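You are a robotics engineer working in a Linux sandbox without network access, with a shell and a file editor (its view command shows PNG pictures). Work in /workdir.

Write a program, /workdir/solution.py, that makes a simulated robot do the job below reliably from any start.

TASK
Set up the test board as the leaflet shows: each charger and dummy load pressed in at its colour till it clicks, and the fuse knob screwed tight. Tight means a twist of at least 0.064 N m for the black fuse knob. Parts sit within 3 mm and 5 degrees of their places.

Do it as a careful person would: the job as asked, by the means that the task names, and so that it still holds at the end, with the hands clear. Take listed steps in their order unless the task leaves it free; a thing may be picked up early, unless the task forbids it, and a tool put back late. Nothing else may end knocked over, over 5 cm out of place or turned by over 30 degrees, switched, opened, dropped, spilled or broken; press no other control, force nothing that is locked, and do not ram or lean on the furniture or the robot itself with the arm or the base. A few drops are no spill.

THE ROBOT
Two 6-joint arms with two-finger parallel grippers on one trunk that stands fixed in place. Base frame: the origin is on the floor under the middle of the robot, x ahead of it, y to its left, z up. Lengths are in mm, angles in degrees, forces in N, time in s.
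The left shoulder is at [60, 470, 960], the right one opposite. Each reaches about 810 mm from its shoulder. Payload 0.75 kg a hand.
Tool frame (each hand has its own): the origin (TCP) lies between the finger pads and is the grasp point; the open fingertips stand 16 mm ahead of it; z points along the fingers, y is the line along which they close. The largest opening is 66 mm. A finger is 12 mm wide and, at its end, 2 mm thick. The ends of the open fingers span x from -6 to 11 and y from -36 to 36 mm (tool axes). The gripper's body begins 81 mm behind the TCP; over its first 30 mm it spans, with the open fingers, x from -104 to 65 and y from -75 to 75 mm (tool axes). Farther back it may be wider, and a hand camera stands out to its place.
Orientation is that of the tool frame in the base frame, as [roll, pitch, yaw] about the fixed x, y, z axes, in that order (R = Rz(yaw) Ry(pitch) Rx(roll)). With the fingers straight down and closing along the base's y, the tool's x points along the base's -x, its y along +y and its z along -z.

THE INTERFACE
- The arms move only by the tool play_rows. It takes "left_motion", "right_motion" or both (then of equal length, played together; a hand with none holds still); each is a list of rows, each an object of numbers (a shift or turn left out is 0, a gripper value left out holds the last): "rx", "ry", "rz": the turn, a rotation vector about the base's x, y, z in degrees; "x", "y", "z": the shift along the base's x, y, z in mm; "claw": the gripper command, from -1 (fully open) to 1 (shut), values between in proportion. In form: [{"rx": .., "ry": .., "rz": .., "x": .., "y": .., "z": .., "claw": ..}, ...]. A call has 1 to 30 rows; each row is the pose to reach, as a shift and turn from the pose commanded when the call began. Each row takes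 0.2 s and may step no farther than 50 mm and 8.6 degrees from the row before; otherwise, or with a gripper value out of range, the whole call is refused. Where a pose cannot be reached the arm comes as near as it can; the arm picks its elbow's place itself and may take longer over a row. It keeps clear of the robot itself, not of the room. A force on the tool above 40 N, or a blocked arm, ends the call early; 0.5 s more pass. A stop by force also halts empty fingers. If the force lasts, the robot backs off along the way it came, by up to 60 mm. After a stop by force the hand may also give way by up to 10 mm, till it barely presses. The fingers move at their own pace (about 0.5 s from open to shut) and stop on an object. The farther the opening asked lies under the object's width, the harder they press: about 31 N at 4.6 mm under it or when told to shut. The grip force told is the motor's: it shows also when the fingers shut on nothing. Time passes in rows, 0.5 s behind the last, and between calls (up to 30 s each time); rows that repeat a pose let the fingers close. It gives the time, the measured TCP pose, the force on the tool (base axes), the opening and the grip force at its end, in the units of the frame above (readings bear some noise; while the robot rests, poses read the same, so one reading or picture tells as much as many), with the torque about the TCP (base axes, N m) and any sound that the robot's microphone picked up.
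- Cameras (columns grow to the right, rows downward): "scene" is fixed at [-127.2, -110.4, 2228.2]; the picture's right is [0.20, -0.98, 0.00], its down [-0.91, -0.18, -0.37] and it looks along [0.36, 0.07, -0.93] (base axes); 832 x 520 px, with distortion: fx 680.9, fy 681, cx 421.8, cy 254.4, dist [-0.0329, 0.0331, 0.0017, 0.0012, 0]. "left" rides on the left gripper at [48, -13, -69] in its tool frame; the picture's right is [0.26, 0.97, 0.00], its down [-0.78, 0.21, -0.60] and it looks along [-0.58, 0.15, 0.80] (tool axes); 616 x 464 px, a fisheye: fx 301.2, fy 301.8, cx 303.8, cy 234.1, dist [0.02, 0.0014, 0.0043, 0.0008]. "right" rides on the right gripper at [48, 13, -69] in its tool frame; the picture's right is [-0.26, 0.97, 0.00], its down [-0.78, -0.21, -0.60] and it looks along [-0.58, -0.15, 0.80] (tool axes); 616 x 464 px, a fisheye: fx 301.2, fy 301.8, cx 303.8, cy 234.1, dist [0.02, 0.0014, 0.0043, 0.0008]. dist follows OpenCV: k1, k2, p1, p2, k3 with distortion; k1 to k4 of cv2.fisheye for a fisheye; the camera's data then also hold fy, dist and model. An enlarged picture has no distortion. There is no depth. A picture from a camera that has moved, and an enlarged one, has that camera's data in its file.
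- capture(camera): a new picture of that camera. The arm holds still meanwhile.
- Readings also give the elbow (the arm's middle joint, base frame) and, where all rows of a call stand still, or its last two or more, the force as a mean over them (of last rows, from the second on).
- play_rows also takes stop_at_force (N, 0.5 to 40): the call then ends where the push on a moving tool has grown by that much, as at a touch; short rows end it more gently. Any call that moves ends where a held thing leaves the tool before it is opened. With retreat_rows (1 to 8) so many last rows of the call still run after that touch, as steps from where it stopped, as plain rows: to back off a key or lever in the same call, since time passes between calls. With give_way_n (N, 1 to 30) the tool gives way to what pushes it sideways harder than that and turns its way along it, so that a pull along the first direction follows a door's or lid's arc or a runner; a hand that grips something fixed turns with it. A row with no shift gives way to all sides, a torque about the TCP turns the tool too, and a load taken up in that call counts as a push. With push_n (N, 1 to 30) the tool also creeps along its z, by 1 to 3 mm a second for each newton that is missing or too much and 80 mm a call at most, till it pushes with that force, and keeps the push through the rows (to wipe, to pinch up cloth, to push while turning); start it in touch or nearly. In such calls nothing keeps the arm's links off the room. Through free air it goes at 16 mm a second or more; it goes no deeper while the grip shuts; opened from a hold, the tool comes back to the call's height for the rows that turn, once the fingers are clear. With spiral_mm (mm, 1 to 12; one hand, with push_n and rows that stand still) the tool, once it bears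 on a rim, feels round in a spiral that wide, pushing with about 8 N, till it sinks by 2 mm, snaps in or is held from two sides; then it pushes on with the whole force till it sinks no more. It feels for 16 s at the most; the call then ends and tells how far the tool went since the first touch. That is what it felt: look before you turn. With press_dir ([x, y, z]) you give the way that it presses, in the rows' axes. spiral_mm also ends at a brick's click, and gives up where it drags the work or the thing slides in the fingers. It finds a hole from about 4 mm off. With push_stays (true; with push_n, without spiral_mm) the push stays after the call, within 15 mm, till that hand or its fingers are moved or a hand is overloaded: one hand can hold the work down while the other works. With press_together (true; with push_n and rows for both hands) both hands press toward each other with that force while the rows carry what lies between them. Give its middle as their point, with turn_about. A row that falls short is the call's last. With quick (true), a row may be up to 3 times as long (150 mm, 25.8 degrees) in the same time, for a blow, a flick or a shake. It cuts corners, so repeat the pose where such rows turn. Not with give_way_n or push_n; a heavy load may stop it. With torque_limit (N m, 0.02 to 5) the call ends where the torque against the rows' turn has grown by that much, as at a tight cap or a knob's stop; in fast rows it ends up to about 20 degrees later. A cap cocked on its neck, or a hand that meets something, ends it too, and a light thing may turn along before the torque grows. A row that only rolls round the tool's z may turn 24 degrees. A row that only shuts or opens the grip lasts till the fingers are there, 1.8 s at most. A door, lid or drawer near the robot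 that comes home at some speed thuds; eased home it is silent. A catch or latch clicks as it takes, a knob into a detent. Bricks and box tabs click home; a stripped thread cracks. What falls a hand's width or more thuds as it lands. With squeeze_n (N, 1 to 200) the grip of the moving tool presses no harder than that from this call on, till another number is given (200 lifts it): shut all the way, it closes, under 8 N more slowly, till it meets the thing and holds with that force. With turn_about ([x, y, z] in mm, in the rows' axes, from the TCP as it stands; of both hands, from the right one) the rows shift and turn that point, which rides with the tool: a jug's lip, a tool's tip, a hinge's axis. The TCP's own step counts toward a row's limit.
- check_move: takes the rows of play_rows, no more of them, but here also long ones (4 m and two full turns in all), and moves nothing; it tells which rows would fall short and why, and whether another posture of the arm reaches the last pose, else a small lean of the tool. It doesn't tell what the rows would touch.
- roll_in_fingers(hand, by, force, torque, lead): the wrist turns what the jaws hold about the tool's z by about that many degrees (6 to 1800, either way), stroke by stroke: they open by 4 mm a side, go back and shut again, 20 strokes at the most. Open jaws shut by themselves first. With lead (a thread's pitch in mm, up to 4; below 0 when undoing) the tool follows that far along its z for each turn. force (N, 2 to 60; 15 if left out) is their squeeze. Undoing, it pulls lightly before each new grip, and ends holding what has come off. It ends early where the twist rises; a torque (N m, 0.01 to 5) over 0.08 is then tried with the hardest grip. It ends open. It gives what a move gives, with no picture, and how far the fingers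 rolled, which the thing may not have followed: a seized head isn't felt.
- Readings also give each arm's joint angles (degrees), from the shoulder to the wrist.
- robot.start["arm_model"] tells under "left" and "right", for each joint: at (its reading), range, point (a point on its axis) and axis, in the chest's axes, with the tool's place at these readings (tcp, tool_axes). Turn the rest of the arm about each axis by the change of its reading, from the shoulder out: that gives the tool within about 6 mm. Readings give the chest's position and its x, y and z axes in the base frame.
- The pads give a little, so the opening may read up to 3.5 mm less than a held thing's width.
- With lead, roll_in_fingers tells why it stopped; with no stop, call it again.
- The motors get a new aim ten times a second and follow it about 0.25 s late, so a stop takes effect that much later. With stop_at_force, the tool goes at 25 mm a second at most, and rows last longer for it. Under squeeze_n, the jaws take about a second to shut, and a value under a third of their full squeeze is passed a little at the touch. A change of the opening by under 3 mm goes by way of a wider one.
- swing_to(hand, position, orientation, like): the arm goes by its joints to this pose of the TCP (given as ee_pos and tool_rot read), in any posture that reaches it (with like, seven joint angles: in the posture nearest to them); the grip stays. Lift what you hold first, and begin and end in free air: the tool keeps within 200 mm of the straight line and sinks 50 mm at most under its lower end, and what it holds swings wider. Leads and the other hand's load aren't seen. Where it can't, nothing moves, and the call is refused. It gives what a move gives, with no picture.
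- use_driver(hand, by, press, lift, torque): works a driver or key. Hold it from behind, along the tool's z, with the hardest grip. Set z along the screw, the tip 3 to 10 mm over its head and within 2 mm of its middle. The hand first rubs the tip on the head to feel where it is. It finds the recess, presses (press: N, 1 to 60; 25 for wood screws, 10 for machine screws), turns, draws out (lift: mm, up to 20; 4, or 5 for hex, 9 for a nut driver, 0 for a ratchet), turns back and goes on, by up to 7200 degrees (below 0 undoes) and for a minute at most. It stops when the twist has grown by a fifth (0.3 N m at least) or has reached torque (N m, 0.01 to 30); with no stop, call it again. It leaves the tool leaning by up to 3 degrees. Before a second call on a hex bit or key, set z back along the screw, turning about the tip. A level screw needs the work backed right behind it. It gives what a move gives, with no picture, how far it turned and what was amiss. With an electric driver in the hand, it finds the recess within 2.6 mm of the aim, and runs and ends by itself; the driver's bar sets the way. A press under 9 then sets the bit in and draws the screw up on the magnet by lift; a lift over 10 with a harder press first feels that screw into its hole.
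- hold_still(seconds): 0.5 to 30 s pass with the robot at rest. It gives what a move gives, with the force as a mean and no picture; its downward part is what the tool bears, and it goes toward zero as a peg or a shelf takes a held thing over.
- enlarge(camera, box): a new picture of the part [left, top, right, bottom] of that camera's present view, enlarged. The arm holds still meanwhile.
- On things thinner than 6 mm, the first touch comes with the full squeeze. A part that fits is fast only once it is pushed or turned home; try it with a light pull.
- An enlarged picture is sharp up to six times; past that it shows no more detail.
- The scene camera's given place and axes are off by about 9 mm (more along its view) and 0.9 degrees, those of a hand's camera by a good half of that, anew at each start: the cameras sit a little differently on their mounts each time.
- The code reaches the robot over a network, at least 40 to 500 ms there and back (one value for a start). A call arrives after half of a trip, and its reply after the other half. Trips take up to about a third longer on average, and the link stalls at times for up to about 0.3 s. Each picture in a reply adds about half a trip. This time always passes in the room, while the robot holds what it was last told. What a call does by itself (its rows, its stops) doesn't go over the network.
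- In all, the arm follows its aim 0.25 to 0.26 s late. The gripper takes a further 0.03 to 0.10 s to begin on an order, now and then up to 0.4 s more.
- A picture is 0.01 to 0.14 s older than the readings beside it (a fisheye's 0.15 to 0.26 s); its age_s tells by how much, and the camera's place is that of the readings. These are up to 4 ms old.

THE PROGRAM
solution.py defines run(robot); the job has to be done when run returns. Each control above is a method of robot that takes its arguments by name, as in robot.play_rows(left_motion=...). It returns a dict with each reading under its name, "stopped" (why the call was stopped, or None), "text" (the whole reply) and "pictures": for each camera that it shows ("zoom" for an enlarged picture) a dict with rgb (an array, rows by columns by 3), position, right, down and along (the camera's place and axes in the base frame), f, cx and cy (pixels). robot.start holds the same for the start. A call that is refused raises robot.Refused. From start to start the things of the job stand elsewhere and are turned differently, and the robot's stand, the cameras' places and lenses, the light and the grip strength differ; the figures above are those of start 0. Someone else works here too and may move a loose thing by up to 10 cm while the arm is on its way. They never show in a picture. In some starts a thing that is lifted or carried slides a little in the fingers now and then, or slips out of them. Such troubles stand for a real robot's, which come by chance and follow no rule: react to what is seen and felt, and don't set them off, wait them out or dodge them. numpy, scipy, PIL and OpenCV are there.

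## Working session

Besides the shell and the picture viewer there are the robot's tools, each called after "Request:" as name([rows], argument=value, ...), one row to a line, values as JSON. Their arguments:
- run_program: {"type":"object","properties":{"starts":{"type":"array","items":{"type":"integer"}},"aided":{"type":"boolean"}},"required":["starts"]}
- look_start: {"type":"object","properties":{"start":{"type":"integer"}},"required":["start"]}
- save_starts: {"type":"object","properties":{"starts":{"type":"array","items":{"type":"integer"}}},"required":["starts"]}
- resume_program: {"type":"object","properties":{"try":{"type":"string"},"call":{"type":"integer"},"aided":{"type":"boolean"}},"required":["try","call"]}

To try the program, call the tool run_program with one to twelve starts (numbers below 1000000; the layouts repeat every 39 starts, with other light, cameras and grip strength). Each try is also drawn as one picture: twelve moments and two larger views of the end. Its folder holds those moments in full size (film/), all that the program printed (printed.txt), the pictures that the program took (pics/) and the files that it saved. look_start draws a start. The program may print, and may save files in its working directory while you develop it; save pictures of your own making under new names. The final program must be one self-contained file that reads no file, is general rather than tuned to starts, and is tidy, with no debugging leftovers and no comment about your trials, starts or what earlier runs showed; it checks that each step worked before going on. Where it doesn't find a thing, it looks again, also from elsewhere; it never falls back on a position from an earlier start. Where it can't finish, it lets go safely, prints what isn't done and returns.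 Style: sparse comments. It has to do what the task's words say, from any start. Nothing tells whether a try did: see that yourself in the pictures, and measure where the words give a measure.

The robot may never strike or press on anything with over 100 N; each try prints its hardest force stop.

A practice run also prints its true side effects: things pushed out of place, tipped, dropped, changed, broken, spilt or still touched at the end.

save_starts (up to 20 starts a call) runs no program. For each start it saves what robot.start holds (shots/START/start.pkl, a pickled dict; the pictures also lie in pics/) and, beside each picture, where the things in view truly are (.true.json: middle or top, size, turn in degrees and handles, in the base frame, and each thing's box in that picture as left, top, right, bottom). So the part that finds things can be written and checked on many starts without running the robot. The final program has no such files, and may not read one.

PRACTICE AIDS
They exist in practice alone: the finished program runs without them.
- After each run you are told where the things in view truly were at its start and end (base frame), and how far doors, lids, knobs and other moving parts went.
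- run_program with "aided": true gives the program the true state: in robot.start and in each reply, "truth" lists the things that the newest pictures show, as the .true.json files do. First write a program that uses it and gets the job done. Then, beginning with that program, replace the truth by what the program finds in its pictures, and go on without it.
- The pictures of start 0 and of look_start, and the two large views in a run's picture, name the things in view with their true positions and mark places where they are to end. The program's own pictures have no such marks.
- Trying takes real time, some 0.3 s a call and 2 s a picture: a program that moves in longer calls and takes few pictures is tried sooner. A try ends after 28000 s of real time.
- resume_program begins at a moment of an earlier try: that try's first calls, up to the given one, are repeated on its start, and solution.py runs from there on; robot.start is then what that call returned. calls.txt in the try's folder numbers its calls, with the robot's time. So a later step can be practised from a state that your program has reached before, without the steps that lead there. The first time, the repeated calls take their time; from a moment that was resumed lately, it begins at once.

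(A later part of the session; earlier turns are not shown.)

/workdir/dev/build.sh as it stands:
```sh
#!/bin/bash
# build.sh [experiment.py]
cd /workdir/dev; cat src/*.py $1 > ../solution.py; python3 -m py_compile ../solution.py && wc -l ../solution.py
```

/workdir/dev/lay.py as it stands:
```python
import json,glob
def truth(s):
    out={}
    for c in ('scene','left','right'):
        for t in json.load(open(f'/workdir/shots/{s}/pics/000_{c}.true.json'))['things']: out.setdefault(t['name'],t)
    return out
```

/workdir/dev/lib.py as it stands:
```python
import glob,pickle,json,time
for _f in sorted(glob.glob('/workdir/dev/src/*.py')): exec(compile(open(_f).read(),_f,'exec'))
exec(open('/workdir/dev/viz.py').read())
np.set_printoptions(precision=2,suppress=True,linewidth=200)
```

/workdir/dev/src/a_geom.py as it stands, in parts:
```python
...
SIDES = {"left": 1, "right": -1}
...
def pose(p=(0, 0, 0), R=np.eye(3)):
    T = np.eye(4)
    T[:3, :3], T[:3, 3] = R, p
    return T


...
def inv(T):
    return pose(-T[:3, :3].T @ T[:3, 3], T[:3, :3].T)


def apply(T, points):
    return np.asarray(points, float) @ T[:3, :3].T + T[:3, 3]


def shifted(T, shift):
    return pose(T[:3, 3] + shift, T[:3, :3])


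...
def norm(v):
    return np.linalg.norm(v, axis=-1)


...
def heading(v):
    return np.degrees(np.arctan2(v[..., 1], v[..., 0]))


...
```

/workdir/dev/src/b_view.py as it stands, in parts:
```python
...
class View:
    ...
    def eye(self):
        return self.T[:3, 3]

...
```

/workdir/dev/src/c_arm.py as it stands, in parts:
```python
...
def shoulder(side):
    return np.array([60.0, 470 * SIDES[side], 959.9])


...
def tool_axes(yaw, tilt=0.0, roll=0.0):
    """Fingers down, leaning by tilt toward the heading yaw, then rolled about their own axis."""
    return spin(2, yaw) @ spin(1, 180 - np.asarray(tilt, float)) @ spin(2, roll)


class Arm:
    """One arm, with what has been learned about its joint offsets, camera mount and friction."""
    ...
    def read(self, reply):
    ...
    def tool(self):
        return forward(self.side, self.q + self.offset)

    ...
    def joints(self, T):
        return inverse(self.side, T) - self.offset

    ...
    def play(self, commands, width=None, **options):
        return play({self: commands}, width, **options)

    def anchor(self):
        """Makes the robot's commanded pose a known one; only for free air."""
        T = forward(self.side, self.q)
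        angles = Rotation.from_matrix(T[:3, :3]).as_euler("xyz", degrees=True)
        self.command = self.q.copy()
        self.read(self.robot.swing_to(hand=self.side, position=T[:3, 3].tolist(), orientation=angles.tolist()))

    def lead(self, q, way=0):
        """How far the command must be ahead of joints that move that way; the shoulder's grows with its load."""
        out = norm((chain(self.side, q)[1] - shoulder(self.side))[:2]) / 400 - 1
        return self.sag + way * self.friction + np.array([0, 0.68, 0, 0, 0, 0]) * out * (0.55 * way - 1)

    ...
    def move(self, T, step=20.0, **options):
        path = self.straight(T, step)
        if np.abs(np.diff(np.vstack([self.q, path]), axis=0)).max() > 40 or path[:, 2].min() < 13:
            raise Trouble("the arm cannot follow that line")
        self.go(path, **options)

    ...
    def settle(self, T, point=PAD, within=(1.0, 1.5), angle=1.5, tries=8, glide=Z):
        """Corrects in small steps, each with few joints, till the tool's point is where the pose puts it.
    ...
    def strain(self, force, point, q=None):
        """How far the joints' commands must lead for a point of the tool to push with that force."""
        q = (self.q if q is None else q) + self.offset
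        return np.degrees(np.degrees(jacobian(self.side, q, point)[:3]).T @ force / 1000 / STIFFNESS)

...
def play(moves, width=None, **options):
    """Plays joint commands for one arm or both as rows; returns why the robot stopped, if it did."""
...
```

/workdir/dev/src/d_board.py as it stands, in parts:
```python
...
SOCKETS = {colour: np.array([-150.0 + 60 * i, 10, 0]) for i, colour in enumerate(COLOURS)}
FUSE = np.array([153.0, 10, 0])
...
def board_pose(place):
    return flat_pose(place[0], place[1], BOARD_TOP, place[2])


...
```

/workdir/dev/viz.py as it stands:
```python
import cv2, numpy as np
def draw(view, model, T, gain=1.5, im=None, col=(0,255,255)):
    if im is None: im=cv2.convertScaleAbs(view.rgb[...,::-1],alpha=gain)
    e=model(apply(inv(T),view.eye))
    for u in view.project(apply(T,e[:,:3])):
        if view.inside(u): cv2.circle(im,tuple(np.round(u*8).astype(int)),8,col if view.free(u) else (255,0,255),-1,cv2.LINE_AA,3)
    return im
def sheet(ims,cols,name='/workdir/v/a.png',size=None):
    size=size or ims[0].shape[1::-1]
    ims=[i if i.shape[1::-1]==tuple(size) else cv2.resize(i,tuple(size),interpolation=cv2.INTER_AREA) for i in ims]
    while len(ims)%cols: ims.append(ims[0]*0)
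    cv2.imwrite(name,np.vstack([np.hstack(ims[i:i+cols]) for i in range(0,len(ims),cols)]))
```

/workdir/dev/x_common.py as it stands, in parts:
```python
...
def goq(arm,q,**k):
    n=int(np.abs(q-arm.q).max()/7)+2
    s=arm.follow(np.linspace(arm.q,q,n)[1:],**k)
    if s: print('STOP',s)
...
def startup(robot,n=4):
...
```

Request:
run_program(starts=[0], aided=true)

```text
start 0: the program ran to its end; ended at 197 s after 50 calls; force stops 0; side effects: soak board is still touched; soak fuse is still touched; picture: runs/015_start0/film.png
truly, at the start (base frame, mm): test board middle [406.0, 100.0, 772.0], turned -117.0 degrees; red charger middle [460.0, 366.0, 788.0], turned -90.0 degrees; red dummy load middle [387.0, -234.0, 792.0], turned -101.0 degrees; white charger middle [356.0, 508.0, 762.0], turned 87.0 degrees; white dummy load middle [529.0, -191.0, 792.0], turned -101.0 degrees; blue charger middle [622.0, 448.0, 762.0], turned 88.0 degrees; blue dummy load middle [399.0, -167.0, 792.0], turned -101.0 degrees; yellow charger middle [462.0, 521.0, 762.0], turned 148.0 degrees; yellow dummy load middle [452.0, -246.0, 792.0], turned -101.0 degrees; green charger middle [394.0, 366.0, 788.0], turned -90.0 degrees; green dummy load middle [464.0, -179.0, 792.0], turned -101.0 degrees; black fuse knob middle [517.0, -258.0, 775.0], turned -101.0 degrees; charger block middle [460.0, 400.0, 763.0], turned -90.0 degrees; free end of the full spare tape roll middle [274.0, 790.0, 984.0], turned to 0.0 degrees (shut -10.0, open 178.0); packing tape roll middle [535.0, 604.0, 774.0], turned -77.0 degrees; full spare tape roll middle [260.0, 850.0, 984.0], turned -90.0 degrees
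truly, at the end (base frame, mm): test board middle [406.0, 100.0, 772.0], turned -117.0 degrees; red charger middle [460.0, 366.0, 788.0], turned -90.0 degrees; red dummy load middle [387.0, -234.0, 792.0], turned -101.0 degrees; white charger middle [356.0, 508.0, 762.0], turned 87.0 degrees; white dummy load middle [529.0, -191.0, 792.0], turned -101.0 degrees; blue charger middle [622.0, 448.0, 762.0], turned 88.0 degrees; blue dummy load middle [399.0, -167.0, 792.0], turned -101.0 degrees; yellow charger middle [462.0, 521.0, 762.0], turned 148.0 degrees; yellow dummy load middle [451.0, -246.0, 792.0], turned -101.0 degrees; green charger middle [394.0, 366.0, 788.0], turned -90.0 degrees; green dummy load middle [464.0, -179.0, 792.0], turned -101.0 degrees; black fuse knob middle [346.0, -40.0, 798.0], turned -166.0 degrees; load block middle [458.0, -213.0, 763.0], turned -101.0 degrees; free end of the full spare tape roll middle [274.0, 790.0, 984.0], turned to 0.0 degrees (shut -10.0, open 178.0); charger block middle [460.0, 400.0, 763.0], turned -90.0 degrees; full spare tape roll middle [260.0, 850.0, 984.0], turned -90.0 degrees
truly, parts that move: free end of the full spare tape roll turns from -10 (shut) to 178 (open) degrees: 0 at the start, 0 to 0 on the way, 0 at the end; gashed adapter box lid turns from 0 (shut) to 170 (open) degrees: -0 at the start, -0 to -0 on the way, -0 at the end
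lace [ 406.83  104.33 -116.15] 8.874791786864634
[ 1.43  0.01 -0.04 -1.34  0.99 -0.42] [7.44 0.45 5.38] [-0.47  0.16  0.07]
[ 2.38  0.02 -0.19 -3.98 -2.73 -1.76] [4.77 4.92 5.47] [ 0.12 -0.04 -0.11]
=====
joints [22.51 41.39 78.57  3.98 62.94 37.64]
seen [ 523.74 -251.31  774.68] 0.8461538461538461 77
0.4269876048566079
[ 0.1  -0.25  2.45] 0.7996609108285351
width 24.5
joints [53.87 42.54 72.45  4.14 68.   84.07]
held [-0.73  0.01 18.67] moved [-0.66 -0.79 -1.03] [ 0.53 -0.25  0.04] 0.71875 69 0.5153679251670837
seat moved [0.52 0.3  0.23]
near [-1.22  0.01 26.57] [-0.08  0.02 -0.5 ] F [-0.5 -0.5  2.3] lag [ 0.31  0.75  0.39  0.1  -0.22 -0.09] None [] 24.5 109.1
0.8681995156259931
above [-0.5  -0.05 21.98] [-0.19 -0.39 -0.26] F [-3.  -3.9  2.7] lag [ 0.03  0.67  0.13 -0.06 -0.37 -0.24] None [] 24.5 110.3
in [ 1.21 -0.28 16.38] [-0.23 -0.98 -0.31] F [-4.8 -7.6  0.9] lag [-0.01  0.77 -0.03  0.04  0.04 -0.08] None [] 24.5 111.9
down [0.2  0.27 3.07] [-0.27 -0.98 -0.31] F [1.3 2.1 7.8] lag [ 0.07  0.78  0.89 -0.04 -0.86  0.08] None [] 24.8 114.2
4 [0.24 0.41 3.07] [-0.27 -0.98 -0.31] F [-1.6 -2.8 13.3] lag [ 0.08  1.38  1.19 -0.04 -0.86  0.09] None [] 24.5 115.6
eased [-0.14  0.19  3.55] [-0.27 -1.08 -0.32] F [ 1.2  0.4 -1.4] lag [-0.04 -0.11  0.3   0.01 -0.29 -0.05] None [] 24.4 117.1
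open [-0.02  0.43  3.68] [-0.17 -1.08 -0.32] F [-2.  -4.1 -1. ] lag [-0.05 -0.07  0.26  0.12 -0.28 -0.11] None [] 34.8 118.9
[2.379111530520678, 0.01696681370378755, -0.19179809348080548, -3.9817595258743914, -2.7312358437248174, -1.7555663399793726] [[0.9999979741517305, 0.0018530310310065487, -0.000786109682639639, 4.7672066204596115], [-0.001854642790459929, 0.999996169558776, -0.0020545481001073822, 4.919291642311283], [0.0007822995301085095, 0.0020560018905600875, 0.9999975804289085, 5.468736566952217], [0.0, 0.0, 0.0, 1.0]]
=====
[{'name': 'black fuse knob', 'centre': [346.0, -40.0, 799.0], 'size': [26.0, 26.0, 37.0], 'yaw': -118.0, 'tilt': 0, 'foot_top_z': [780.0, 817.0]}]
['time_s: 196.0', 'right_ft_force: [0.4, 2.0, 3.6]', 'right_mean force: [2.05, 2.18, 3.9]', 'right_ft_torque: [-0.12, 0.03, 0.03]', 'right_gripper_width: 25.0', 'right_grip_force: 13.9', 'right_joint angles: [53.5, 44.8, 0.0, 68.6, 5.1, 72.1, 175.2]', 'fingers rolled: 47.0', 'strokes: 3', 'stopped: the arm has no room for the strokes'] [348.71 -36.98 812.6 ]
[{'name': 'black fuse knob', 'centre': [346.0, -40.0, 798.0], 'size': [26.0, 26.0, 37.0], 'yaw': -166.0, 'tilt': 0, 'foot_top_z': [780.0, 817.0]}]
```

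```bash
cd /workdir/dev; tail -8 ../runs/015_start0/calls.txt; cat > e11.py <<'E'
def resumed(robot,side,offset,mount):
    robot.start.setdefault('pictures',{})
    robot.start['pictures'][side]=robot.capture(camera=side)['pictures'][side]
    a=Arm(robot,side); a.offset=np.array(offset); a.mount=np.array(mount); return a
def run(robot):
    a=resumed(robot,'right',[2.379, 0.017, -0.19, -3.98, -2.73, -1.755],[[1.0, 0.0021, -0.001, 4.8868], [-0.0021, 1.0, -0.0026, 5.0864], [0.001, 0.0026, 1.0, 5.3128], [0.0, 0.0, 0.0, 1.0]])
    def tr():
        return [(o['centre'],o['yaw'],o['foot_top_z']) for o in robot.capture(camera='right')['truth'] if 'knob' in o['name']]
    A=a.tool; a.anchor(); a.move(shifted(A,Z*30)); q=a.joints(shifted(A,Z*30)); q[5]=-45; goq(a,q); A=shifted(a.tool,A[:3,3]-a.tool[:3,3]); a.move(A,5); a.settle(A)
    print('=====',a.tool[:3,3],a.q,tr())
    base=a.command.copy(); e6=np.eye(6)[5]
    for k in range(14):
        a.play([base]*6,0,squeeze_n=12); w=a.width; g=a.reply['right_grip_force']
        a.play([base+e6*t for t in (7,14,21,28,35,42,49,56,63,70,77,84,90,90)]); 
        print(k,w,g,'lag',a.command-a.q,a.torque,a.force,a.reply['stopped'],a.sounds,a.tool[:3,3],tr()); a.sounds=[]
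        a.play([a.command]*4,34); a.play([base]*2)
E
./build.sh "x_common.py e11.py"
```

```text
43 118.9 s play_rows
44 121.0 s play_rows
45 122.6 s play_rows
46 124.5 s play_rows
47 126.3 s play_rows
48 126.6 s capture
49 196.0 s roll_in_fingers
50 196.3 s capture
914 ../solution.py
```

Request:
resume_program(try="015_start0", call=47, aided=true)

```text
start 0: the program ran to its end; ended at 330 s after 77 calls; force stops 0; side effects: none; picture: runs/016_start0/film.png
truly, at the start (base frame, mm): test board middle [406.0, 100.0, 772.0], turned -117.0 degrees; red charger middle [460.0, 366.0, 788.0], turned -90.0 degrees; red dummy load middle [387.0, -234.0, 792.0], turned -101.0 degrees; white charger middle [356.0, 508.0, 762.0], turned 87.0 degrees; white dummy load middle [529.0, -191.0, 792.0], turned -101.0 degrees; blue charger middle [622.0, 448.0, 762.0], turned 88.0 degrees; blue dummy load middle [399.0, -167.0, 792.0], turned -101.0 degrees; yellow charger middle [462.0, 521.0, 762.0], turned 148.0 degrees; yellow dummy load middle [452.0, -246.0, 792.0], turned -101.0 degrees; green charger middle [394.0, 366.0, 788.0], turned -90.0 degrees; green dummy load middle [464.0, -179.0, 792.0], turned -101.0 degrees; black fuse knob middle [517.0, -258.0, 775.0], turned -101.0 degrees; charger block middle [460.0, 400.0, 763.0], turned -90.0 degrees; free end of the full spare tape roll middle [274.0, 790.0, 984.0], turned to 0.0 degrees (shut -10.0, open 178.0); packing tape roll middle [535.0, 604.0, 774.0], turned -77.0 degrees; full spare tape roll middle [260.0, 850.0, 984.0], turned -90.0 degrees
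truly, at the end (base frame, mm): test board middle [406.0, 100.0, 772.0], turned -117.0 degrees; red charger middle [460.0, 366.0, 788.0], turned -90.0 degrees; red dummy load middle [387.0, -234.0, 792.0], turned -101.0 degrees; white charger middle [356.0, 508.0, 762.0], turned 87.0 degrees; white dummy load middle [529.0, -191.0, 792.0], turned -101.0 degrees; blue charger middle [622.0, 448.0, 762.0], turned 88.0 degrees; blue dummy load middle [399.0, -167.0, 792.0], turned -101.0 degrees; yellow charger middle [462.0, 521.0, 762.0], turned 148.0 degrees; yellow dummy load middle [452.0, -246.0, 792.0], turned -101.0 degrees; green charger middle [394.0, 366.0, 788.0], turned -90.0 degrees; green dummy load middle [464.0, -179.0, 792.0], turned -101.0 degrees; black fuse knob middle [346.0, -40.0, 795.0], turned -134.0 degrees; load block middle [458.0, -212.0, 763.0], turned -101.0 degrees; free end of the full spare tape roll middle [274.0, 790.0, 984.0], turned to 0.0 degrees (shut -10.0, open 178.0); charger block middle [460.0, 400.0, 763.0], turned -90.0 degrees; full spare tape roll middle [260.0, 850.0, 984.0], turned -90.0 degrees
truly, parts that move: free end of the full spare tape roll turns from -10 (shut) to 178 (open) degrees: 0 at the start, 0 to 0 on the way, 0 at the end; gashed adapter box lid turns from 0 (shut) to 170 (open) degrees: -0 at the start, -0 to -0 on the way, -0 at the end
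===== [348.56 -37.82 815.99] [ 53.85  43.52  70.32   4.09  70.57 -45.03] [([346.0, -41.0, 799.0], -120.0, [780.0, 817.0])]
0 25.1 11.8 lag [ 0.   -1.36 -0.78 -0.24 -0.17  0.74] [-0.05  0.09  0.11] [-0.9 -0.8  0.6] None [] [347.83 -36.91 816.3 ] [([346.0, -40.0, 798.0], 151.0, [780.0, 817.0])]
1 25.0 11.2 lag [ 0.09 -1.32 -0.6   0.04  0.06  0.32] [-0.02  0.21  0.15] [4.1 3.7 1.1] None [] [350.29 -36.29 817.44] [([346.0, -40.0, 798.0], 59.0, [779.0, 816.0])]
2 25.0 11.9 lag [-0.03 -1.31 -0.53  0.06 -0.31  0.49] [-0.04  0.15  0.13] [1.3 1.3 0.1] None [] [348.92 -36.43 817.89] [([346.0, -40.0, 797.0], -30.0, [779.0, 816.0])]
3 25.2 11.4 lag [ 0.04 -1.25 -0.61  0.1  -0.06  0.15] [0.19 0.08 0.08] [ 0.  -1.   0.8] None [] [349.91 -36.39 818.04] [([346.0, -40.0, 797.0], -121.0, [778.0, 815.0])]
4 25.0 12.0 lag [ 0.03 -1.27 -0.57  0.11 -0.08  0.23] [0.13 0.13 0.11] [2.2 0.2 0.4] None [] [349.9  -36.29 818.05] [([346.0, -40.0, 796.0], 146.0, [778.0, 815.0])]
5 25.1 12.1 lag [ 0.03 -1.28 -0.5   0.12 -0.16  0.32] [0.05 0.2  0.09] [3.5 3.7 0.2] None [] [350.   -36.19 818.35] [([346.0, -40.0, 796.0], 55.0, [777.0, 814.0])]
6 24.8 10.8 lag [ 0.07 -1.22 -0.55  0.06 -0.11  0.59] [-0.1   0.21  0.1 ] [6.2 7.8 2.4] None [] [350.21 -36.3  818.64] [([346.0, -40.0, 795.0], -36.0, [777.0, 814.0])]
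7 24.8 11.4 lag [ 0.05 -1.18 -0.64  0.07 -0.06  0.67] [-0.16  0.22  0.24] [5.4 5.5 3.1] None [] [349.91 -36.4  818.54] [([346.0, -40.0, 795.0], -127.0, [776.0, 813.0])]
8 24.8 11.2 lag [ 0.08 -1.19 -0.4   0.07 -0.29  0.58] [-0.16  0.07  0.26] [1.9 0.7 0.2] None [] [350.41 -36.1  819.64] [([346.0, -40.0, 795.0], -134.0, [776.0, 813.0])]
9 24.9 11.5 lag [ 0.05 -1.21 -0.45  0.21 -0.06  0.5 ] [-0.1   0.19  0.21] [3.7 4.3 2.4] None [] [350.79 -35.85 819.1 ] [([346.0, -40.0, 795.0], -134.0, [776.0, 813.0])]
10 24.6 10.4 lag [ 0.05 -1.16 -0.53  0.21 -0.04  0.51] [ 0.01 -0.14  0.26] [-2.6 -5.2 -0.4] None [] [350.69 -36.05 819.2 ] [([346.0, -40.0, 795.0], -134.0, [776.0, 813.0])]
11 24.9 11.4 lag [ 0.06 -1.15 -0.5   0.22 -0.09  0.51] [-0.15  0.14  0.25] [5.7 5.9 0.5] None [] [350.8  -36.05 819.5 ] [([346.0, -40.0, 795.0], -134.0, [776.0, 813.0])]
12 24.7 11.7 lag [ 0.05 -1.1  -0.57  0.21 -0.06  0.5 ] [-0.09  0.15  0.22] [2.9 3.3 1.9] None [] [350.6  -36.15 819.6 ] [([346.0, -40.0, 795.0], -134.0, [776.0, 813.0])]
13 24.9 11.7 lag [ 0.1  -1.08 -0.55  0.29  0.11  0.52] [-0.17  0.08  0.29] [6.2 5.6 1.9] None [] [351.58 -35.91 819.85] [([346.0, -40.0, 795.0], -134.0, [776.0, 813.0])]
```

```bash
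cd /workdir/dev
cat > e12.py <<'E'
def resumed(robot,side,offset,mount):
    robot.start.setdefault('pictures',{})
    robot.start['pictures'][side]=robot.capture(camera=side)['pictures'][side]
    a=Arm(robot,side); a.offset=np.array(offset); a.mount=np.array(mount); return a
def run(robot):
    a=resumed(robot,'right',[2.3957, -0.0508, -0.0496, -3.9851, -2.8048, -1.7515],[[1.0, 0.0021, -0.001, 4.8868], [-0.0021, 1.0, -0.0026, 5.0864], [0.001, 0.0026, 1.0, 5.3128], [0.0, 0.0, 0.0, 1.0]])
    a.command=np.array([ 54.9577361 ,  41.30014947,  70.80768027,   0.9515641 ,69.24658568, -93.24970721])
    print('=====',a.tool[:3,3],a.q); load=np.array([376.5,19.5,877]); e6=np.eye(6)[5]; base=a.command.copy()
    for t in list(range(5,200,5)):
        a.play([base+e6*t]*2)
        print(t,apply(inv(a.tool),load).round(0),(a.command-a.q).round(1),a.sounds,a.reply['stopped'] or '')
        if a.sounds: break
    robot.capture(camera='right'); robot.enlarge(camera='scene',box=[370,240,470,340])
E
./build.sh "x_common.py e12.py"
```

```text
911 ../solution.py
```

Request:
resume_program(try="013_start0", call=96)

```text
start 0: the program ran to its end; ended at 264 s after 33 calls; force stops 0; side effects: soak load green is still touched; picture: runs/017_start0/film.png
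truly, at the start (base frame, mm): test board middle [406.0, 100.0, 772.0], turned -117.0 degrees; red charger middle [460.0, 366.0, 788.0], turned -90.0 degrees; red dummy load middle [387.0, -234.0, 792.0], turned -101.0 degrees; white charger middle [356.0, 508.0, 762.0], turned 87.0 degrees; white dummy load middle [529.0, -191.0, 792.0], turned -101.0 degrees; blue charger middle [622.0, 448.0, 762.0], turned 88.0 degrees; blue dummy load middle [399.0, -167.0, 792.0], turned -101.0 degrees; yellow charger middle [462.0, 521.0, 762.0], turned 148.0 degrees; yellow dummy load middle [452.0, -246.0, 792.0], turned -101.0 degrees; green charger middle [394.0, 366.0, 788.0], turned -90.0 degrees; green dummy load middle [464.0, -179.0, 792.0], turned -101.0 degrees; black fuse knob middle [517.0, -258.0, 775.0], turned -101.0 degrees; charger block middle [460.0, 400.0, 763.0], turned -90.0 degrees; free end of the full spare tape roll middle [274.0, 790.0, 984.0], turned to 0.0 degrees (shut -10.0, open 178.0); packing tape roll middle [535.0, 604.0, 774.0], turned -77.0 degrees; full spare tape roll middle [260.0, 850.0, 984.0], turned -90.0 degrees
truly, at the end (base frame, mm): test board middle [406.0, 100.0, 772.0], turned -117.0 degrees; red charger middle [459.0, 367.0, 788.0], turned -90.0 degrees; red dummy load middle [387.0, -234.0, 792.0], turned -101.0 degrees; white charger middle [356.0, 508.0, 762.0], turned 87.0 degrees; white dummy load middle [529.0, -191.0, 792.0], turned -101.0 degrees; blue charger middle [622.0, 448.0, 762.0], turned 88.0 degrees; blue dummy load middle [399.0, -167.0, 792.0], turned -101.0 degrees; yellow charger middle [462.0, 521.0, 762.0], turned 148.0 degrees; yellow dummy load middle [452.0, -246.0, 792.0], turned -101.0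 degrees; green charger middle [374.0, 16.0, 808.0], turned 63.0 degrees; green dummy load middle [375.0, 16.0, 857.0], turned -116.0 degrees; black fuse knob middle [346.0, -41.0, 799.0], turned 64.0 degrees; load block middle [458.0, -212.0, 763.0], turned -101.0 degrees; free end of the full spare tape roll middle [274.0, 790.0, 984.0], turned to 0.0 degrees (shut -10.0, open 178.0); charger block middle [459.0, 401.0, 763.0], turned -91.0 degrees; full spare tape roll middle [260.0, 850.0, 984.0], turned -90.0 degrees
truly, parts that move: free end of the full spare tape roll turns from -10 (shut) to 178 (open) degrees: 0 at the start, 0 to 0 on the way, 0 at the end
===== [348.49 -36.78 818.  ] [ 54.98  42.68  71.53   1.02  68.95 -93.14]
5 [ -2. -63. -59.] [-0.  -1.4 -0.7 -0.   0.1  0.4] [] 
10 [ -8. -62. -59.] [-0.  -1.3 -0.7  0.1  0.1  0.1] [] 
15 [-13. -61. -59.] [-0.  -1.3 -0.7  0.1  0.1  0.4] [] 
20 [-19. -60. -59.] [-0.  -1.3 -0.7  0.   0.2  0.3] [] 
25 [-24. -58. -59.] [-0.  -1.3 -0.7  0.1  0.1  0.5] [] 
30 [-29. -56. -59.] [-0.  -1.3 -0.7  0.1  0.   0.2] [] 
35 [-34. -53. -59.] [-0.1 -1.3 -0.7  0.1  0.   0.2] [] 
40 [-38. -50. -59.] [-0.  -1.3 -0.7  0.1  0.3  0.3] [] 
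45 [-42. -46. -59.] [-0.  -1.3 -0.7  0.1  0.2  0.4] [] 
50 [-46. -42. -58.] [-0.  -1.3 -0.6  0.1  0.1  0.2] [] 
55 [-50. -39. -58.] [-0.  -1.3 -0.6 -0.1 -0.1  0.5] [] 
60 [-53. -34. -58.] [ 0.  -1.2 -0.7 -0.2 -0.2  0.6] [] 
65 [-55. -29. -58.] [-0.  -1.2 -0.6 -0.2 -0.1  0.3] [] 
70 [-58. -24. -58.] [-0.  -1.2 -0.6 -0.1 -0.1  0.5] [] 
75 [-59. -19. -57.] [-0.  -1.2 -0.5 -0.  -0.1  0.3] [] 
80 [-60. -14. -57.] [-0.  -1.2 -0.5 -0.  -0.   0.3] [] 
85 [-62.  -8. -57.] [-0.1 -1.2 -0.6  0.   0.1  0.3] [] 
90 [-63.  -3. -57.] [-0.1 -1.1 -0.7  0.1  0.   0.3] [] 
95 [-62.   2. -57.] [-0.  -1.2 -0.6 -0.1 -0.   0.4] [] 
100 [-62.   8. -57.] [-0.  -1.2 -0.6 -0.1  0.   0.4] [] 
105 [-61.  13. -57.] [-0.  -1.2 -0.5  0.  -0.   0.4] [] 
110 [-59.  19. -57.] [-0.  -1.2 -0.6  0.   0.1  0.5] [] 
115 [-57.  24. -57.] [-0.  -1.2 -0.6  0.1  0.2  0.2] [] 
120 [-55.  29. -57.] [-0.  -1.1 -0.7  0.1  0.2  0.2] [] 
125 [-52.  33. -57.] [-0.  -1.1 -0.6  0.   0.2  0.1] [] 
130 [-49.  38. -57.] [-0.  -1.2 -0.6  0.1  0.   0.3] [] 
135 [-45.  42. -57.] [-0.  -1.2 -0.6  0.1  0.2  0.3] [] 
140 [-42.  46. -57.] [-0.  -1.2 -0.6 -0.1 -0.   0.3] [] 
145 [-38.  49. -57.] [-0.1 -1.2 -0.5 -0.   0.   0.5] [] 
150 [-34.  51. -56.] [-0.1 -1.2 -0.6 -0.   0.2  0.2] ['pop']
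```

```bash
cd /workdir/dev
cat > t24.py <<'E'
exec(open('lib.py').read()); exec(open('lay.py').read())
for s in range(39):
    t=truth(s); b=t['test board']; B=board_pose((*b['centre'][:2],b['yaw']))
    P=apply(B,np.array(list(SOCKETS.values())+[FUSE]))
    dl=norm((P-shoulder('left'))[:,:2]); dr=norm((P-shoulder('right'))[:,:2])
    cb=t.get('charger block'); lb=t.get('load block')
    print(s,b['centre'][:2],b['yaw'],'L',dl.round().astype(int),'R',dr.round().astype(int),cb and (cb['centre'][:2],cb['yaw']),lb and (lb['centre'][:2],lb['yaw']))
E
python3 t24.py | sed 's/\.0//g'
```

```text
0 [406, 100] -117 L [487 493 507 527 553 585] R [817 757 697 638 578 515] ([460, 400], -90) None
1 [552, -7] -12 L [557 605 655 706 758 815] R [612 638 667 701 738 780] ([560, 300], -90) ([506, -284], -99)
2 [405, 38] -131 L [556 554 558 569 585 609] R [762 703 643 583 524 461] ([460, 350], -90) ([419, -274], -92)
3 [524, 17] 157 L [793 736 680 624 570 514] R [730 701 675 653 637 625] ([560, 300], -90) ([507, -344], -82)
4 [618, 36] 16 L [621 649 681 717 756 800] R [628 679 731 785 839 897] ([601, 343], -89) ([550, -290], -95)
5 [511, 68] -173 L [719 674 632 593 557 525] R [812 764 718 673 632 591] ([510, 350], -90) ([479, -242], -77)
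6 [534, -16] -160 L [761 729 701 676 657 641] R [793 736 680 625 571 515] ([560, 300], -90) ([573, -271], -121)
7 [470, 137] -1 L [413 454 499 546 596 651] R [672 697 725 757 793 833] ([506, 416], -87) ([481, -226], -103)
8 [414, 79] -28 L [385 440 496 553 610 671] R [668 662 661 666 677 693] ([460, 400], -90) ([409, -202], -94)
9 [469, 61] 152 L [726 668 610 553 497 438] R [702 681 666 656 651 652] ([510, 350], -90) ([466, -273], -113)
10 [520, -13] -84 L [563 605 650 697 746 799] R [758 715 675 638 605 574] ([560, 300], -90) ([555, -309], -90)
11 [518, -5] -78 L [545 591 640 691 743 798] R [753 714 678 645 617 592] ([510, 300], -90) ([494, -322], -91)
12 [460, 79] -174 L [672 628 586 549 515 486] R [781 736 693 652 614 579] ([510, 350], -90) ([478, -270], -95)
13 [473, -2] -70 L [495 548 603 659 715 775] R [716 680 648 619 596 577] ([510, 300], -90) ([503, -345], -79)
14 [566, -2] 68 L [750 720 694 672 655 643] R [552 604 658 712 768 827] ([560, 300], -90) ([470, -337], -91)
15 [547, 21] 25 L [611 624 642 665 693 726] R [558 612 667 723 780 840] ([560, 300], -90) None
16 [522, 20] -176 L [760 715 673 633 597 564] R [785 736 689 645 603 563] ([510, 350], -90) ([483, -242], -108)
17 [504, -15] -144 L [700 683 671 665 664 668] R [783 723 664 604 545 484] ([560, 300], -90) ([509, -320], -76)
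18 [518, -14] 32 L [643 645 651 663 680 703] R [504 562 619 678 736 798] ([552, 277], -96) ([506, -285], -86)
19 [448, 23] 178 L [709 663 620 579 543 509] R [719 677 638 602 570 542] ([448, 370], -90) ([434, -256], -113)
20 [512, 1] 12 L [577 599 627 659 695 736] R [542 587 634 683 734 789] ([560, 300], -90) ([531, -348], -83)
21 [568, 98] 164 L [775 718 661 605 550 493] R [830 797 767 740 718 699] ([560, 300], -90) ([555, -323], -70)
22 [449, 91] -175 L [657 613 570 532 498 467] R [780 736 695 656 621 588] ([502, 307], -95) ([493, -255], -80)
23 [521, 22] 28 L [604 611 625 643 667 696] R [539 594 649 706 763 823] ([560, 300], -90) None
24 [445, -26] -143 L [657 645 639 638 643 654] R [733 674 615 556 498 437] ([495, 330], -91) ([495, -318], -59)
25 [459, -42] -149 L [693 676 663 656 654 659] R [728 670 611 554 496 437] ([494, 324], -99) ([479, -347], -118)
26 [595, 68] 50 L [668 660 658 662 670 685] R [608 668 728 788 848 911] ([610, 350], -90) ([577, -276], -112)
27 [494, 92] 147 L [726 666 607 547 488 427] R [728 713 703 698 698 704] ([508, 335], -89) ([480, -280], -74)
28 [569, 16] -144 L [738 716 699 686 679 677] R [852 792 732 673 613 551] ([559, 297], -91) ([549, -255], -84)
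29 [503, 34] -136 L [653 640 633 632 636 646] R [820 760 700 640 581 518] ([510, 300], -90) ([490, -299], -109)
30 [523, -5] -87 L [567 606 648 693 739 790] R [771 726 684 644 608 574] ([547, 297], -89) ([499, -339], -81)
31 [475, 58] 177 L [709 661 614 570 529 490] R [761 720 681 646 615 588] ([482, 358], -87) ([465, -273], -68)
32 [434, -1] 37 L [606 596 591 593 601 615] R [460 516 574 631 690 751] ([460, 350], -90) ([453, -272], -86)
33 [519, 2] -174 L [765 722 682 645 612 582] R [774 724 676 629 585 542] ([554, 282], -87) ([535, -279], -74)
34 [503, -28] 173 L [791 743 696 651 609 569] R [721 678 637 600 566 536] ([556, 318], -95) ([550, -302], -59)
35 [406, -8] 145 L [736 679 622 565 510 453] R [591 577 569 567 571 583] ([460, 300], -90) ([425, -320], -124)
36 [464, -50] 148 L [804 747 690 634 579 522] R [622 598 580 567 561 561] ([492, 309], -89) ([481, -350], -94)
37 [461, 92] 164 L [692 636 582 529 478 427] R [745 716 692 671 656 645] ([493, 320], -104) ([462, -284], -58)
38 [502, 77] 159 L [737 680 623 567 512 456] R [754 727 704 685 671 662] ([560, 300], -90) ([542, -317], -55)
```

```bash
cd /workdir/dev; cat > e13.py <<'E'
TIP=np.array([5.,0,16.5])
def tip_pose(p,yaw,tilt,roll):
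    R=tool_axes(yaw,tilt,roll); return pose(p-R@TIP,R)
def run(robot):
    arms,place=startup(robot,3); L,R=arms; B=board_pose(place); print('=====')
    def tr():
        return [(o['centre'],o['yaw']) for o in robot.capture(camera='scene')['truth'] if 'board' in o['name']]
    ax=B[:3,0]*np.sign(B[0,0]); n=np.cross(Z,ax); hitch=B[:3,3]-ax*150-Z*22
    def T(a,out,back,up=0):
        s=SIDES[a.side]; return tip_pose(hitch-ax*back+n*s*(57+out)+Z*up,heading(-n*s),32,0)
    for a in arms:
        print(a.joints(T(a,0,0)),a.joints(T(a,0,200)))
        goq(a,a.joints(T(a,25,0,110)),width=0); a.move(T(a,25,0,0))
    for a in arms: a.move(T(a,0,0),6)
    def cmd(a,back,S,F):
        s=SIDES[a.side]; t=T(a,0,back); q=a.joints(t); return q+a.lead(q)+a.strain(-n*s*S-ax*F,apply(t,TIP),q)
    def say(tag):
        print(tag,[(apply(inv(B),apply(a.tool,TIP)).round(0),a.force.round(0),(a.command-a.q).round(1)[[0,1,2]]) for a in arms],L.reply['stopped'])
    S=13
    play({a:[cmd(a,0,s,0) for s in (3,6,9,S,S)] for a in arms}); say('squeeze'); print(tr())
    play({a:[cmd(a,0,S,f) for f in (3,6,9,9)] for a in arms}); say('load')
    for k in range(8):
        st=play({a:[cmd(a,20*k+b,S,9) for b in (5,10,15,20)] for a in arms}); say(k)
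        if k%2: print(tr())
        if st: break
    print(tr())
E
./build.sh "x_common.py e13.py"
```

```text
924 ../solution.py
```

Request:
run_program(starts=[20], aided=true)

```text
start 20: the program ran to its end; ended at 122 s after 44 calls; force stops 0; side effects: none; picture: runs/018_start20/film.png
truly, at the start (base frame, mm): test board middle [512.0, 1.0, 772.0], turned 12.0 degrees; red charger middle [560.0, 266.0, 788.0], turned -90.0 degrees; red dummy load middle [470.0, -390.0, 792.0], turned -83.0 degrees; white charger middle [505.0, 440.0, 762.0], turned -91.0 degrees; white dummy load middle [593.0, -307.0, 792.0], turned -83.0 degrees; blue charger middle [627.0, 186.0, 762.0], turned 62.0 degrees; blue dummy load middle [462.0, -322.0, 792.0], turned -83.0 degrees; yellow charger middle [599.0, 424.0, 762.0], turned 3.0 degrees; yellow dummy load middle [535.0, -382.0, 792.0], turned -83.0 degrees; green charger middle [494.0, 266.0, 788.0], turned -90.0 degrees; green dummy load middle [527.0, -315.0, 792.0], turned -83.0 degrees; black fuse knob middle [702.0, -252.0, 769.0], turned 114.0 degrees; charger block middle [560.0, 300.0, 763.0], turned -90.0 degrees; load block middle [531.0, -348.0, 763.0], turned -83.0 degrees
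truly, at the end (base frame, mm): test board middle [508.0, 1.0, 772.0], turned 11.0 degrees; red charger middle [560.0, 266.0, 788.0], turned -90.0 degrees; red dummy load middle [470.0, -390.0, 792.0], turned -83.0 degrees; white charger middle [505.0, 440.0, 762.0], turned -91.0 degrees; white dummy load middle [593.0, -307.0, 792.0], turned -83.0 degrees; blue charger middle [627.0, 186.0, 762.0], turned 62.0 degrees; blue dummy load middle [462.0, -322.0, 792.0], turned -83.0 degrees; yellow charger middle [599.0, 424.0, 762.0], turned 3.0 degrees; yellow dummy load middle [535.0, -382.0, 792.0], turned -83.0 degrees; green charger middle [494.0, 266.0, 788.0], turned -90.0 degrees; green dummy load middle [527.0, -315.0, 792.0], turned -83.0 degrees; black fuse knob middle [702.0, -252.0, 769.0], turned 114.0 degrees; load block middle [531.0, -348.0, 763.0], turned -83.0 degrees
truly, parts that move: free end of the full spare tape roll turns from -10 (shut) to 178 (open) degrees: 0 at the start, 0 to 0 on the way, 0 at the end; flat adapter box lid turns from 0 (shut) to 170 (open) degrees: -0 at the start, -0 to -0 on the way, -0 at the end; gashed adapter box lid turns from 0 (shut) to 170 (open) degrees: -0 at the start, -0 to -0 on the way, -0 at the end
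   51.29  34.7  -25.89  78.59 161.95] [ 0.05  0.18 -0.18  0.34  0.13 -0.4 ] [506.77  -3.95   8.77] 788.6475143765183 1.0 497
[-0.16  0.16  4.64] [-0.17  0.12  4.81]
place [513.14   2.19  11.86] 8.482253678603339
[ 0.88 -0.33  0.4  -2.38 -0.49 -0.98] [ 2.5   3.27 -5.9 ] [-0.12  0.11  0.04]
[ 0.6  -0.22  0.29 -1.   -1.26 -2.31] [ 2.48 -0.92 -0.09] [-0.11  0.02 -0.05]
=====
[-51.8   35.08 100.12 -40.42  21.4   65.41] [-79.42  29.11 112.36   4.23   6.95  -1.19]
[ 38.57  36.06  98.03  48.    41.33 -95.72] [  57.89   17.43  136.53   87.08   22.65 -122.17]
squeeze [(array([-147.,   61.,  -25.]), array([-2., 15., -2.]), array([-2.6, -2.2, -2. ])), (array([-148.,  -62.,  -23.]), array([  5., -14.,  -1.]), array([ 4.3, -1.4, -1.2]))] None
[([512.0, 1.0, 772.0], 12.0)]
load [(array([-162.,   61.,  -29.]), array([ 1., 19., -1.]), array([-4.5, -2. , -2. ])), (array([-154.,  -62.,  -24.]), array([  7., -18.,   0.]), array([ 6.2, -1. , -0.7]))] None
0 [(array([-192.,   59.,  -36.]), array([  6.,   8., -12.]), array([-3.4, -3. , -1.6])), (array([-183.,  -61.,  -35.]), array([ 13., -11.,  -6.]), array([ 5.5, -2.3, -0.7]))] None
1 [(array([-199.,   58.,  -32.]), array([  9.,   6., -11.]), array([-4.2, -3.1, -1.1])), (array([-198.,  -59.,  -33.]), array([16., -6., -8.]), array([ 5.4, -2.3, -0.2]))] None
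[([509.0, 1.0, 772.0], 12.0)]
2 [(array([-246.,   37.,  -14.]), array([ 4., -7., -5.]), array([-0.4, -1.8, -0.1])), (array([-247.,  -26.,  -24.]), array([ 6.,  6., -5.]), array([ 0. , -1.6, -0. ]))] None
3 [(array([-266.,   37.,  -12.]), array([ 4., -7., -6.]), array([-0.3, -1.8,  0.2])), (array([-262.,  -29.,  -23.]), array([ 6.,  5., -5.]), array([ 0.5, -1.6,  0.2]))] None
[([508.0, 1.0, 772.0], 11.0)]
4 [(array([-284.,   38.,  -11.]), array([ 4., -7., -6.]), array([-0.4, -1.8,  0.1])), (array([-281.,  -31.,  -22.]), array([ 5.,  4., -4.]), array([ 0.4, -1.6,  0.3]))] None
5 [(array([-295.,   39.,  -12.]), array([ 4., -9., -5.]), array([-1.3, -2. ,  0.3])), (array([-299.,  -32.,  -22.]), array([ 5.,  5., -4.]), array([ 0.3, -1.6,  0.3]))] None
[([508.0, 1.0, 772.0], 11.0)]
6 [(array([-295.,   39.,  -12.]), array([ 4., -9., -4.]), array([-4. , -2.4,  1.1])), (array([-304.,  -33.,  -21.]), array([ 6.,  5., -4.]), array([ 1.9, -2.8,  2.8]))] None
7 [(array([-295.,   39.,  -11.]), array([ 3., -7., -5.]), array([-6.7, -2.7,  1.6])), (array([-309.,  -33.,  -21.]), array([ 5.,  4., -4.]), array([ 3.5, -4.1,  5.4]))] None
[([508.0, 1.0, 772.0], 11.0)]
[([508.0, 1.0, 772.0], 11.0)]
```

```bash
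cd /workdir; ls runs/018_start20/pics runs/018_start20/film; python3 - <<'E'
import cv2,glob,numpy as np
f=sorted(glob.glob('runs/018_start20/pics/*scene.png'))
ims=[cv2.convertScaleAbs(cv2.imread(x),alpha=1.8) for x in (f[1],f[-1])]
cv2.imwrite('v/a.png',np.vstack(ims))
E
```

```text
runs/018_start20/film:
00_0s.png
01_19s.png
02_26s.png
03_42s.png
04_65s.png
05_84s.png
06_90s.png
07_105s.png
08_112s.png
09_119s.png
10_122s.png
11_122s.png

runs/018_start20/pics:
000_left.json
000_left.png
000_right.json
000_right.png
000_scene.json
000_scene.png
006_zoom.json
006_zoom.png
009_zoom.json
009_zoom.png
012_zoom.json
012_zoom.png
015_zoom.json
015_zoom.png
022_zoom.json
022_zoom.png
026_zoom.json
026_zoom.png
029_zoom.json
029_zoom.png
042_scene.json
042_scene.png
046_scene.json
046_scene.png
049_scene.json
049_scene.png
052_scene.json
052_scene.png
055_scene.json
055_scene.png
056_scene.json
056_scene.png
```

View /workdir/v/a.png

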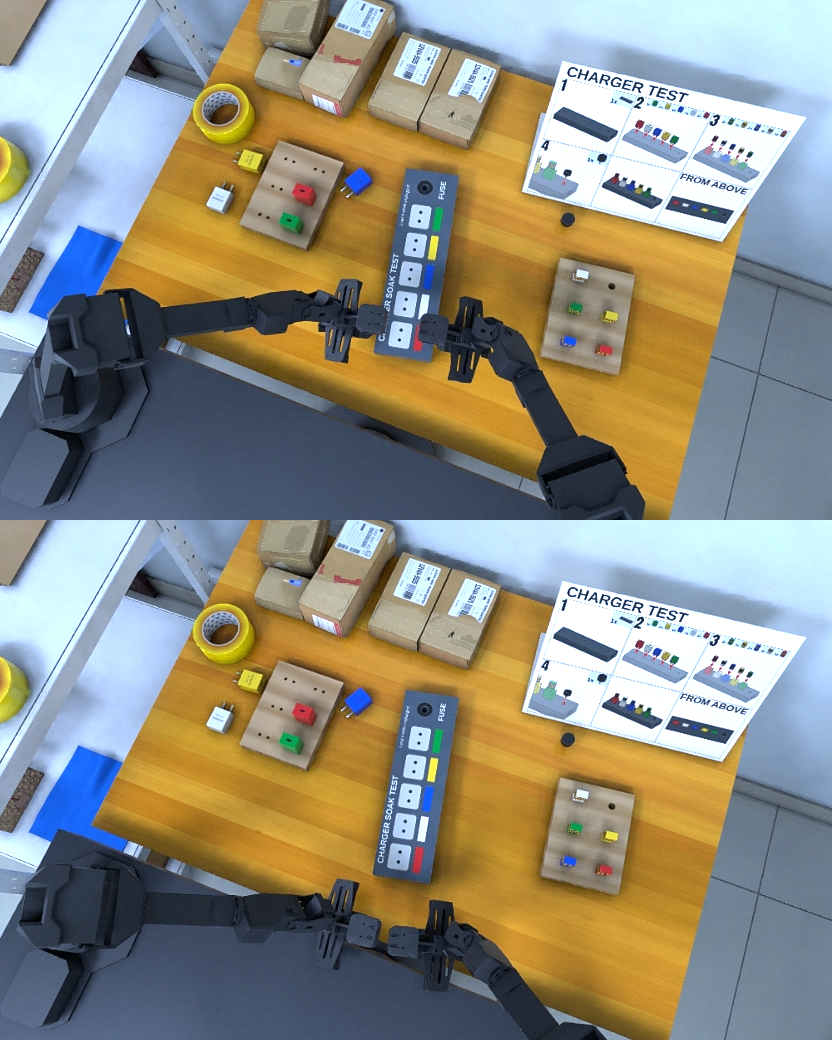

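```bash
cd /workdir/dev; grep -n "" ../runs/018_start20/calls.txt | sed -n '24,32p'; cat > x_res.py <<'E'
def resumed(robot,side,offset):
    robot.start.setdefault('pictures',{})
    robot.start['pictures'][side]=dict(rgb=np.zeros((4,4,3),np.uint8),f=1,cx=1,cy=1,position=[0,0,0],right=[1,0,0],down=[0,1,0],along=[0,0,1])
    a=Arm(robot,side); a.offset=np.array(offset); return a
TIP=np.array([5.,0,16.5])
def tip_pose(p,yaw,tilt,roll):
    R=tool_axes(yaw,tilt,roll); return pose(p-R@TIP,R)
E
cat > e14.py <<'E'
def run(robot):
    arms=[resumed(robot,'left',[ 0.88,-0.33,0.4,-2.38,-0.49,-0.98]),resumed(robot,'right',[ 0.6,-0.22,0.29,-1.,-1.26,-2.31])]; L,R=arms; B=board_pose([513.14,2.19,11.86]); print('=====')
    def tr():
        return [(o['centre'],o['yaw']) for o in robot.capture(camera='scene')['truth'] if 'board' in o['name']]
    ax=B[:3,0]*np.sign(B[0,0]); n=np.cross(Z,ax); hitch=B[:3,3]-ax*130-Z*24
    def T(a,out,back,up=0):
        s=SIDES[a.side]; return tip_pose(hitch-ax*back+n*s*(60+out)+Z*up,heading(-n*s),32,0)
    for a in arms: a.anchor(); a.move(T(a,15,0,0)); a.move(T(a,0,0),6)
    def cmd(a,back,S,F,V):
        s=SIDES[a.side]; t=T(a,0,back); q=a.joints(t); return q+a.lead(q)+a.strain(-n*s*S-ax*F+Z*V,apply(t,TIP),q)
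    def say(tag):
        print(tag,[(apply(inv(B),apply(a.tool,TIP)).round(0).tolist(),a.force.round(0).tolist(),(a.command-a.q).round(1)[[0,1,2]].tolist()) for a in arms],L.reply['stopped'])
    for S in (10,16,22):
        play({a:[cmd(a,0,S,0,0)]*3 for a in arms}); say(S)
    play({a:[cmd(a,0,S,f,f*.4) for f in (3,6,9,9)] for a in arms}); say('load')
    for k in range(5):
        st=play({a:[cmd(a,20*k+b,S,9,3.6) for b in (5,10,15,20)] for a in arms}); say(k)
        if k%2: print(tr())
        if st: break
    print(tr())
E
./build.sh "x_common.py x_res.py e14.py"
```

```text
24:24 92.4 s play_rows
25:25 98.2 s play_rows
26:26 100.4 s play_rows
27:27 102.5 s play_rows
28:28 104.6 s play_rows
29:29 106.4 s play_rows
30:30 106.7 s capture
31:31 108.4 s play_rows
32:32 110.0 s play_rows
925 ../solution.py
```

Request:
resume_program(try="018_start20", call=26, aided=true)

```text
start 20: the program ran to its end; ended at 115 s after 12 calls; force stops 0; side effects: soak board is still touched; picture: runs/019_start20/film.png
truly, at the start (base frame, mm): test board middle [512.0, 1.0, 772.0], turned 12.0 degrees; red charger middle [560.0, 266.0, 788.0], turned -90.0 degrees; red dummy load middle [470.0, -390.0, 792.0], turned -83.0 degrees; white charger middle [505.0, 440.0, 762.0], turned -91.0 degrees; white dummy load middle [593.0, -307.0, 792.0], turned -83.0 degrees; blue charger middle [627.0, 186.0, 762.0], turned 62.0 degrees; blue dummy load middle [462.0, -322.0, 792.0], turned -83.0 degrees; yellow charger middle [599.0, 424.0, 762.0], turned 3.0 degrees; yellow dummy load middle [535.0, -382.0, 792.0], turned -83.0 degrees; green charger middle [494.0, 266.0, 788.0], turned -90.0 degrees; green dummy load middle [527.0, -315.0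, 792.0], turned -83.0 degrees; black fuse knob middle [702.0, -252.0, 769.0], turned 114.0 degrees; charger block middle [560.0, 300.0, 763.0], turned -90.0 degrees; load block middle [531.0, -348.0, 763.0], turned -83.0 degrees
truly, at the end (base frame, mm): test board middle [512.0, 1.0, 772.0], turned 12.0 degrees; red charger middle [560.0, 266.0, 788.0], turned -90.0 degrees; red dummy load middle [470.0, -390.0, 792.0], turned -83.0 degrees; white charger middle [505.0, 440.0, 762.0], turned -91.0 degrees; white dummy load middle [593.0, -307.0, 792.0], turned -83.0 degrees; blue charger middle [627.0, 186.0, 762.0], turned 62.0 degrees; blue dummy load middle [462.0, -322.0, 792.0], turned -83.0 degrees; yellow charger middle [599.0, 424.0, 762.0], turned 3.0 degrees; yellow dummy load middle [535.0, -382.0, 792.0], turned -83.0 degrees; green charger middle [494.0, 266.0, 788.0], turned -90.0 degrees; green dummy load middle [527.0, -315.0, 792.0], turned -83.0 degrees; black fuse knob middle [702.0, -252.0, 769.0], turned 114.0 degrees; load block middle [531.0, -348.0, 763.0], turned -83.0 degrees; charger block middle [560.0, 300.0, 763.0], turned -90.0 degrees
truly, parts that move: free end of the full spare tape roll turns from -10 (shut) to 178 (open) degrees: 0 at the start, 0 to 0 on the way, 0 at the end; flat adapter box lid turns from 0 (shut) to 170 (open) degrees: -0 at the start, -0 to -0 on the way, -0 at the end; gashed adapter box lid turns from 0 (shut) to 170 (open) degrees: -0 at the start, -0 to -0 on the way, -0 at the end
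=====
10 [([-129.0, 61.0, -27.0], [-2.0, 10.0, -1.0], [-1.6, -1.6, -1.1]), ([-127.0, -61.0, -24.0], [6.0, -8.0, 0.0], [3.2, -1.2, -0.7])] None
16 [([-129.0, 61.0, -27.0], [-0.0, 13.0, 0.0], [-2.6, -1.9, -1.6]), ([-127.0, -61.0, -24.0], [2.0, -18.0, 0.0], [5.0, -1.3, -1.0])] None
22 [([-128.0, 61.0, -27.0], [-3.0, 19.0, 0.0], [-3.6, -2.2, -2.3]), ([-128.0, -61.0, -24.0], [4.0, -24.0, -0.0], [6.8, -1.4, -1.3])] None
load [([-133.0, 61.0, -28.0], [1.0, 0.0, -0.0], [0.0, 0.0, 0.0]), ([-130.0, -61.0, -24.0], [1.0, 1.0, -0.0], [0.0, 0.0, 0.0])] stopped in row 4 (right hand): the arm was blocked (hand on something outside); the commanded pose is now the measured one
0 [([-140.0, 60.0, -28.0], [-4.0, 2.0, 3.0], [0.0, 0.0, 0.0]), ([-140.0, -62.0, -22.0], [-5.0, -5.0, 0.0], [0.0, 0.0, 0.0])] stopped in row 6 (right hand): the arm was blocked (hand on something outside); the commanded pose is now the measured one
[([512.0, 1.0, 772.0], 12.0)]
```

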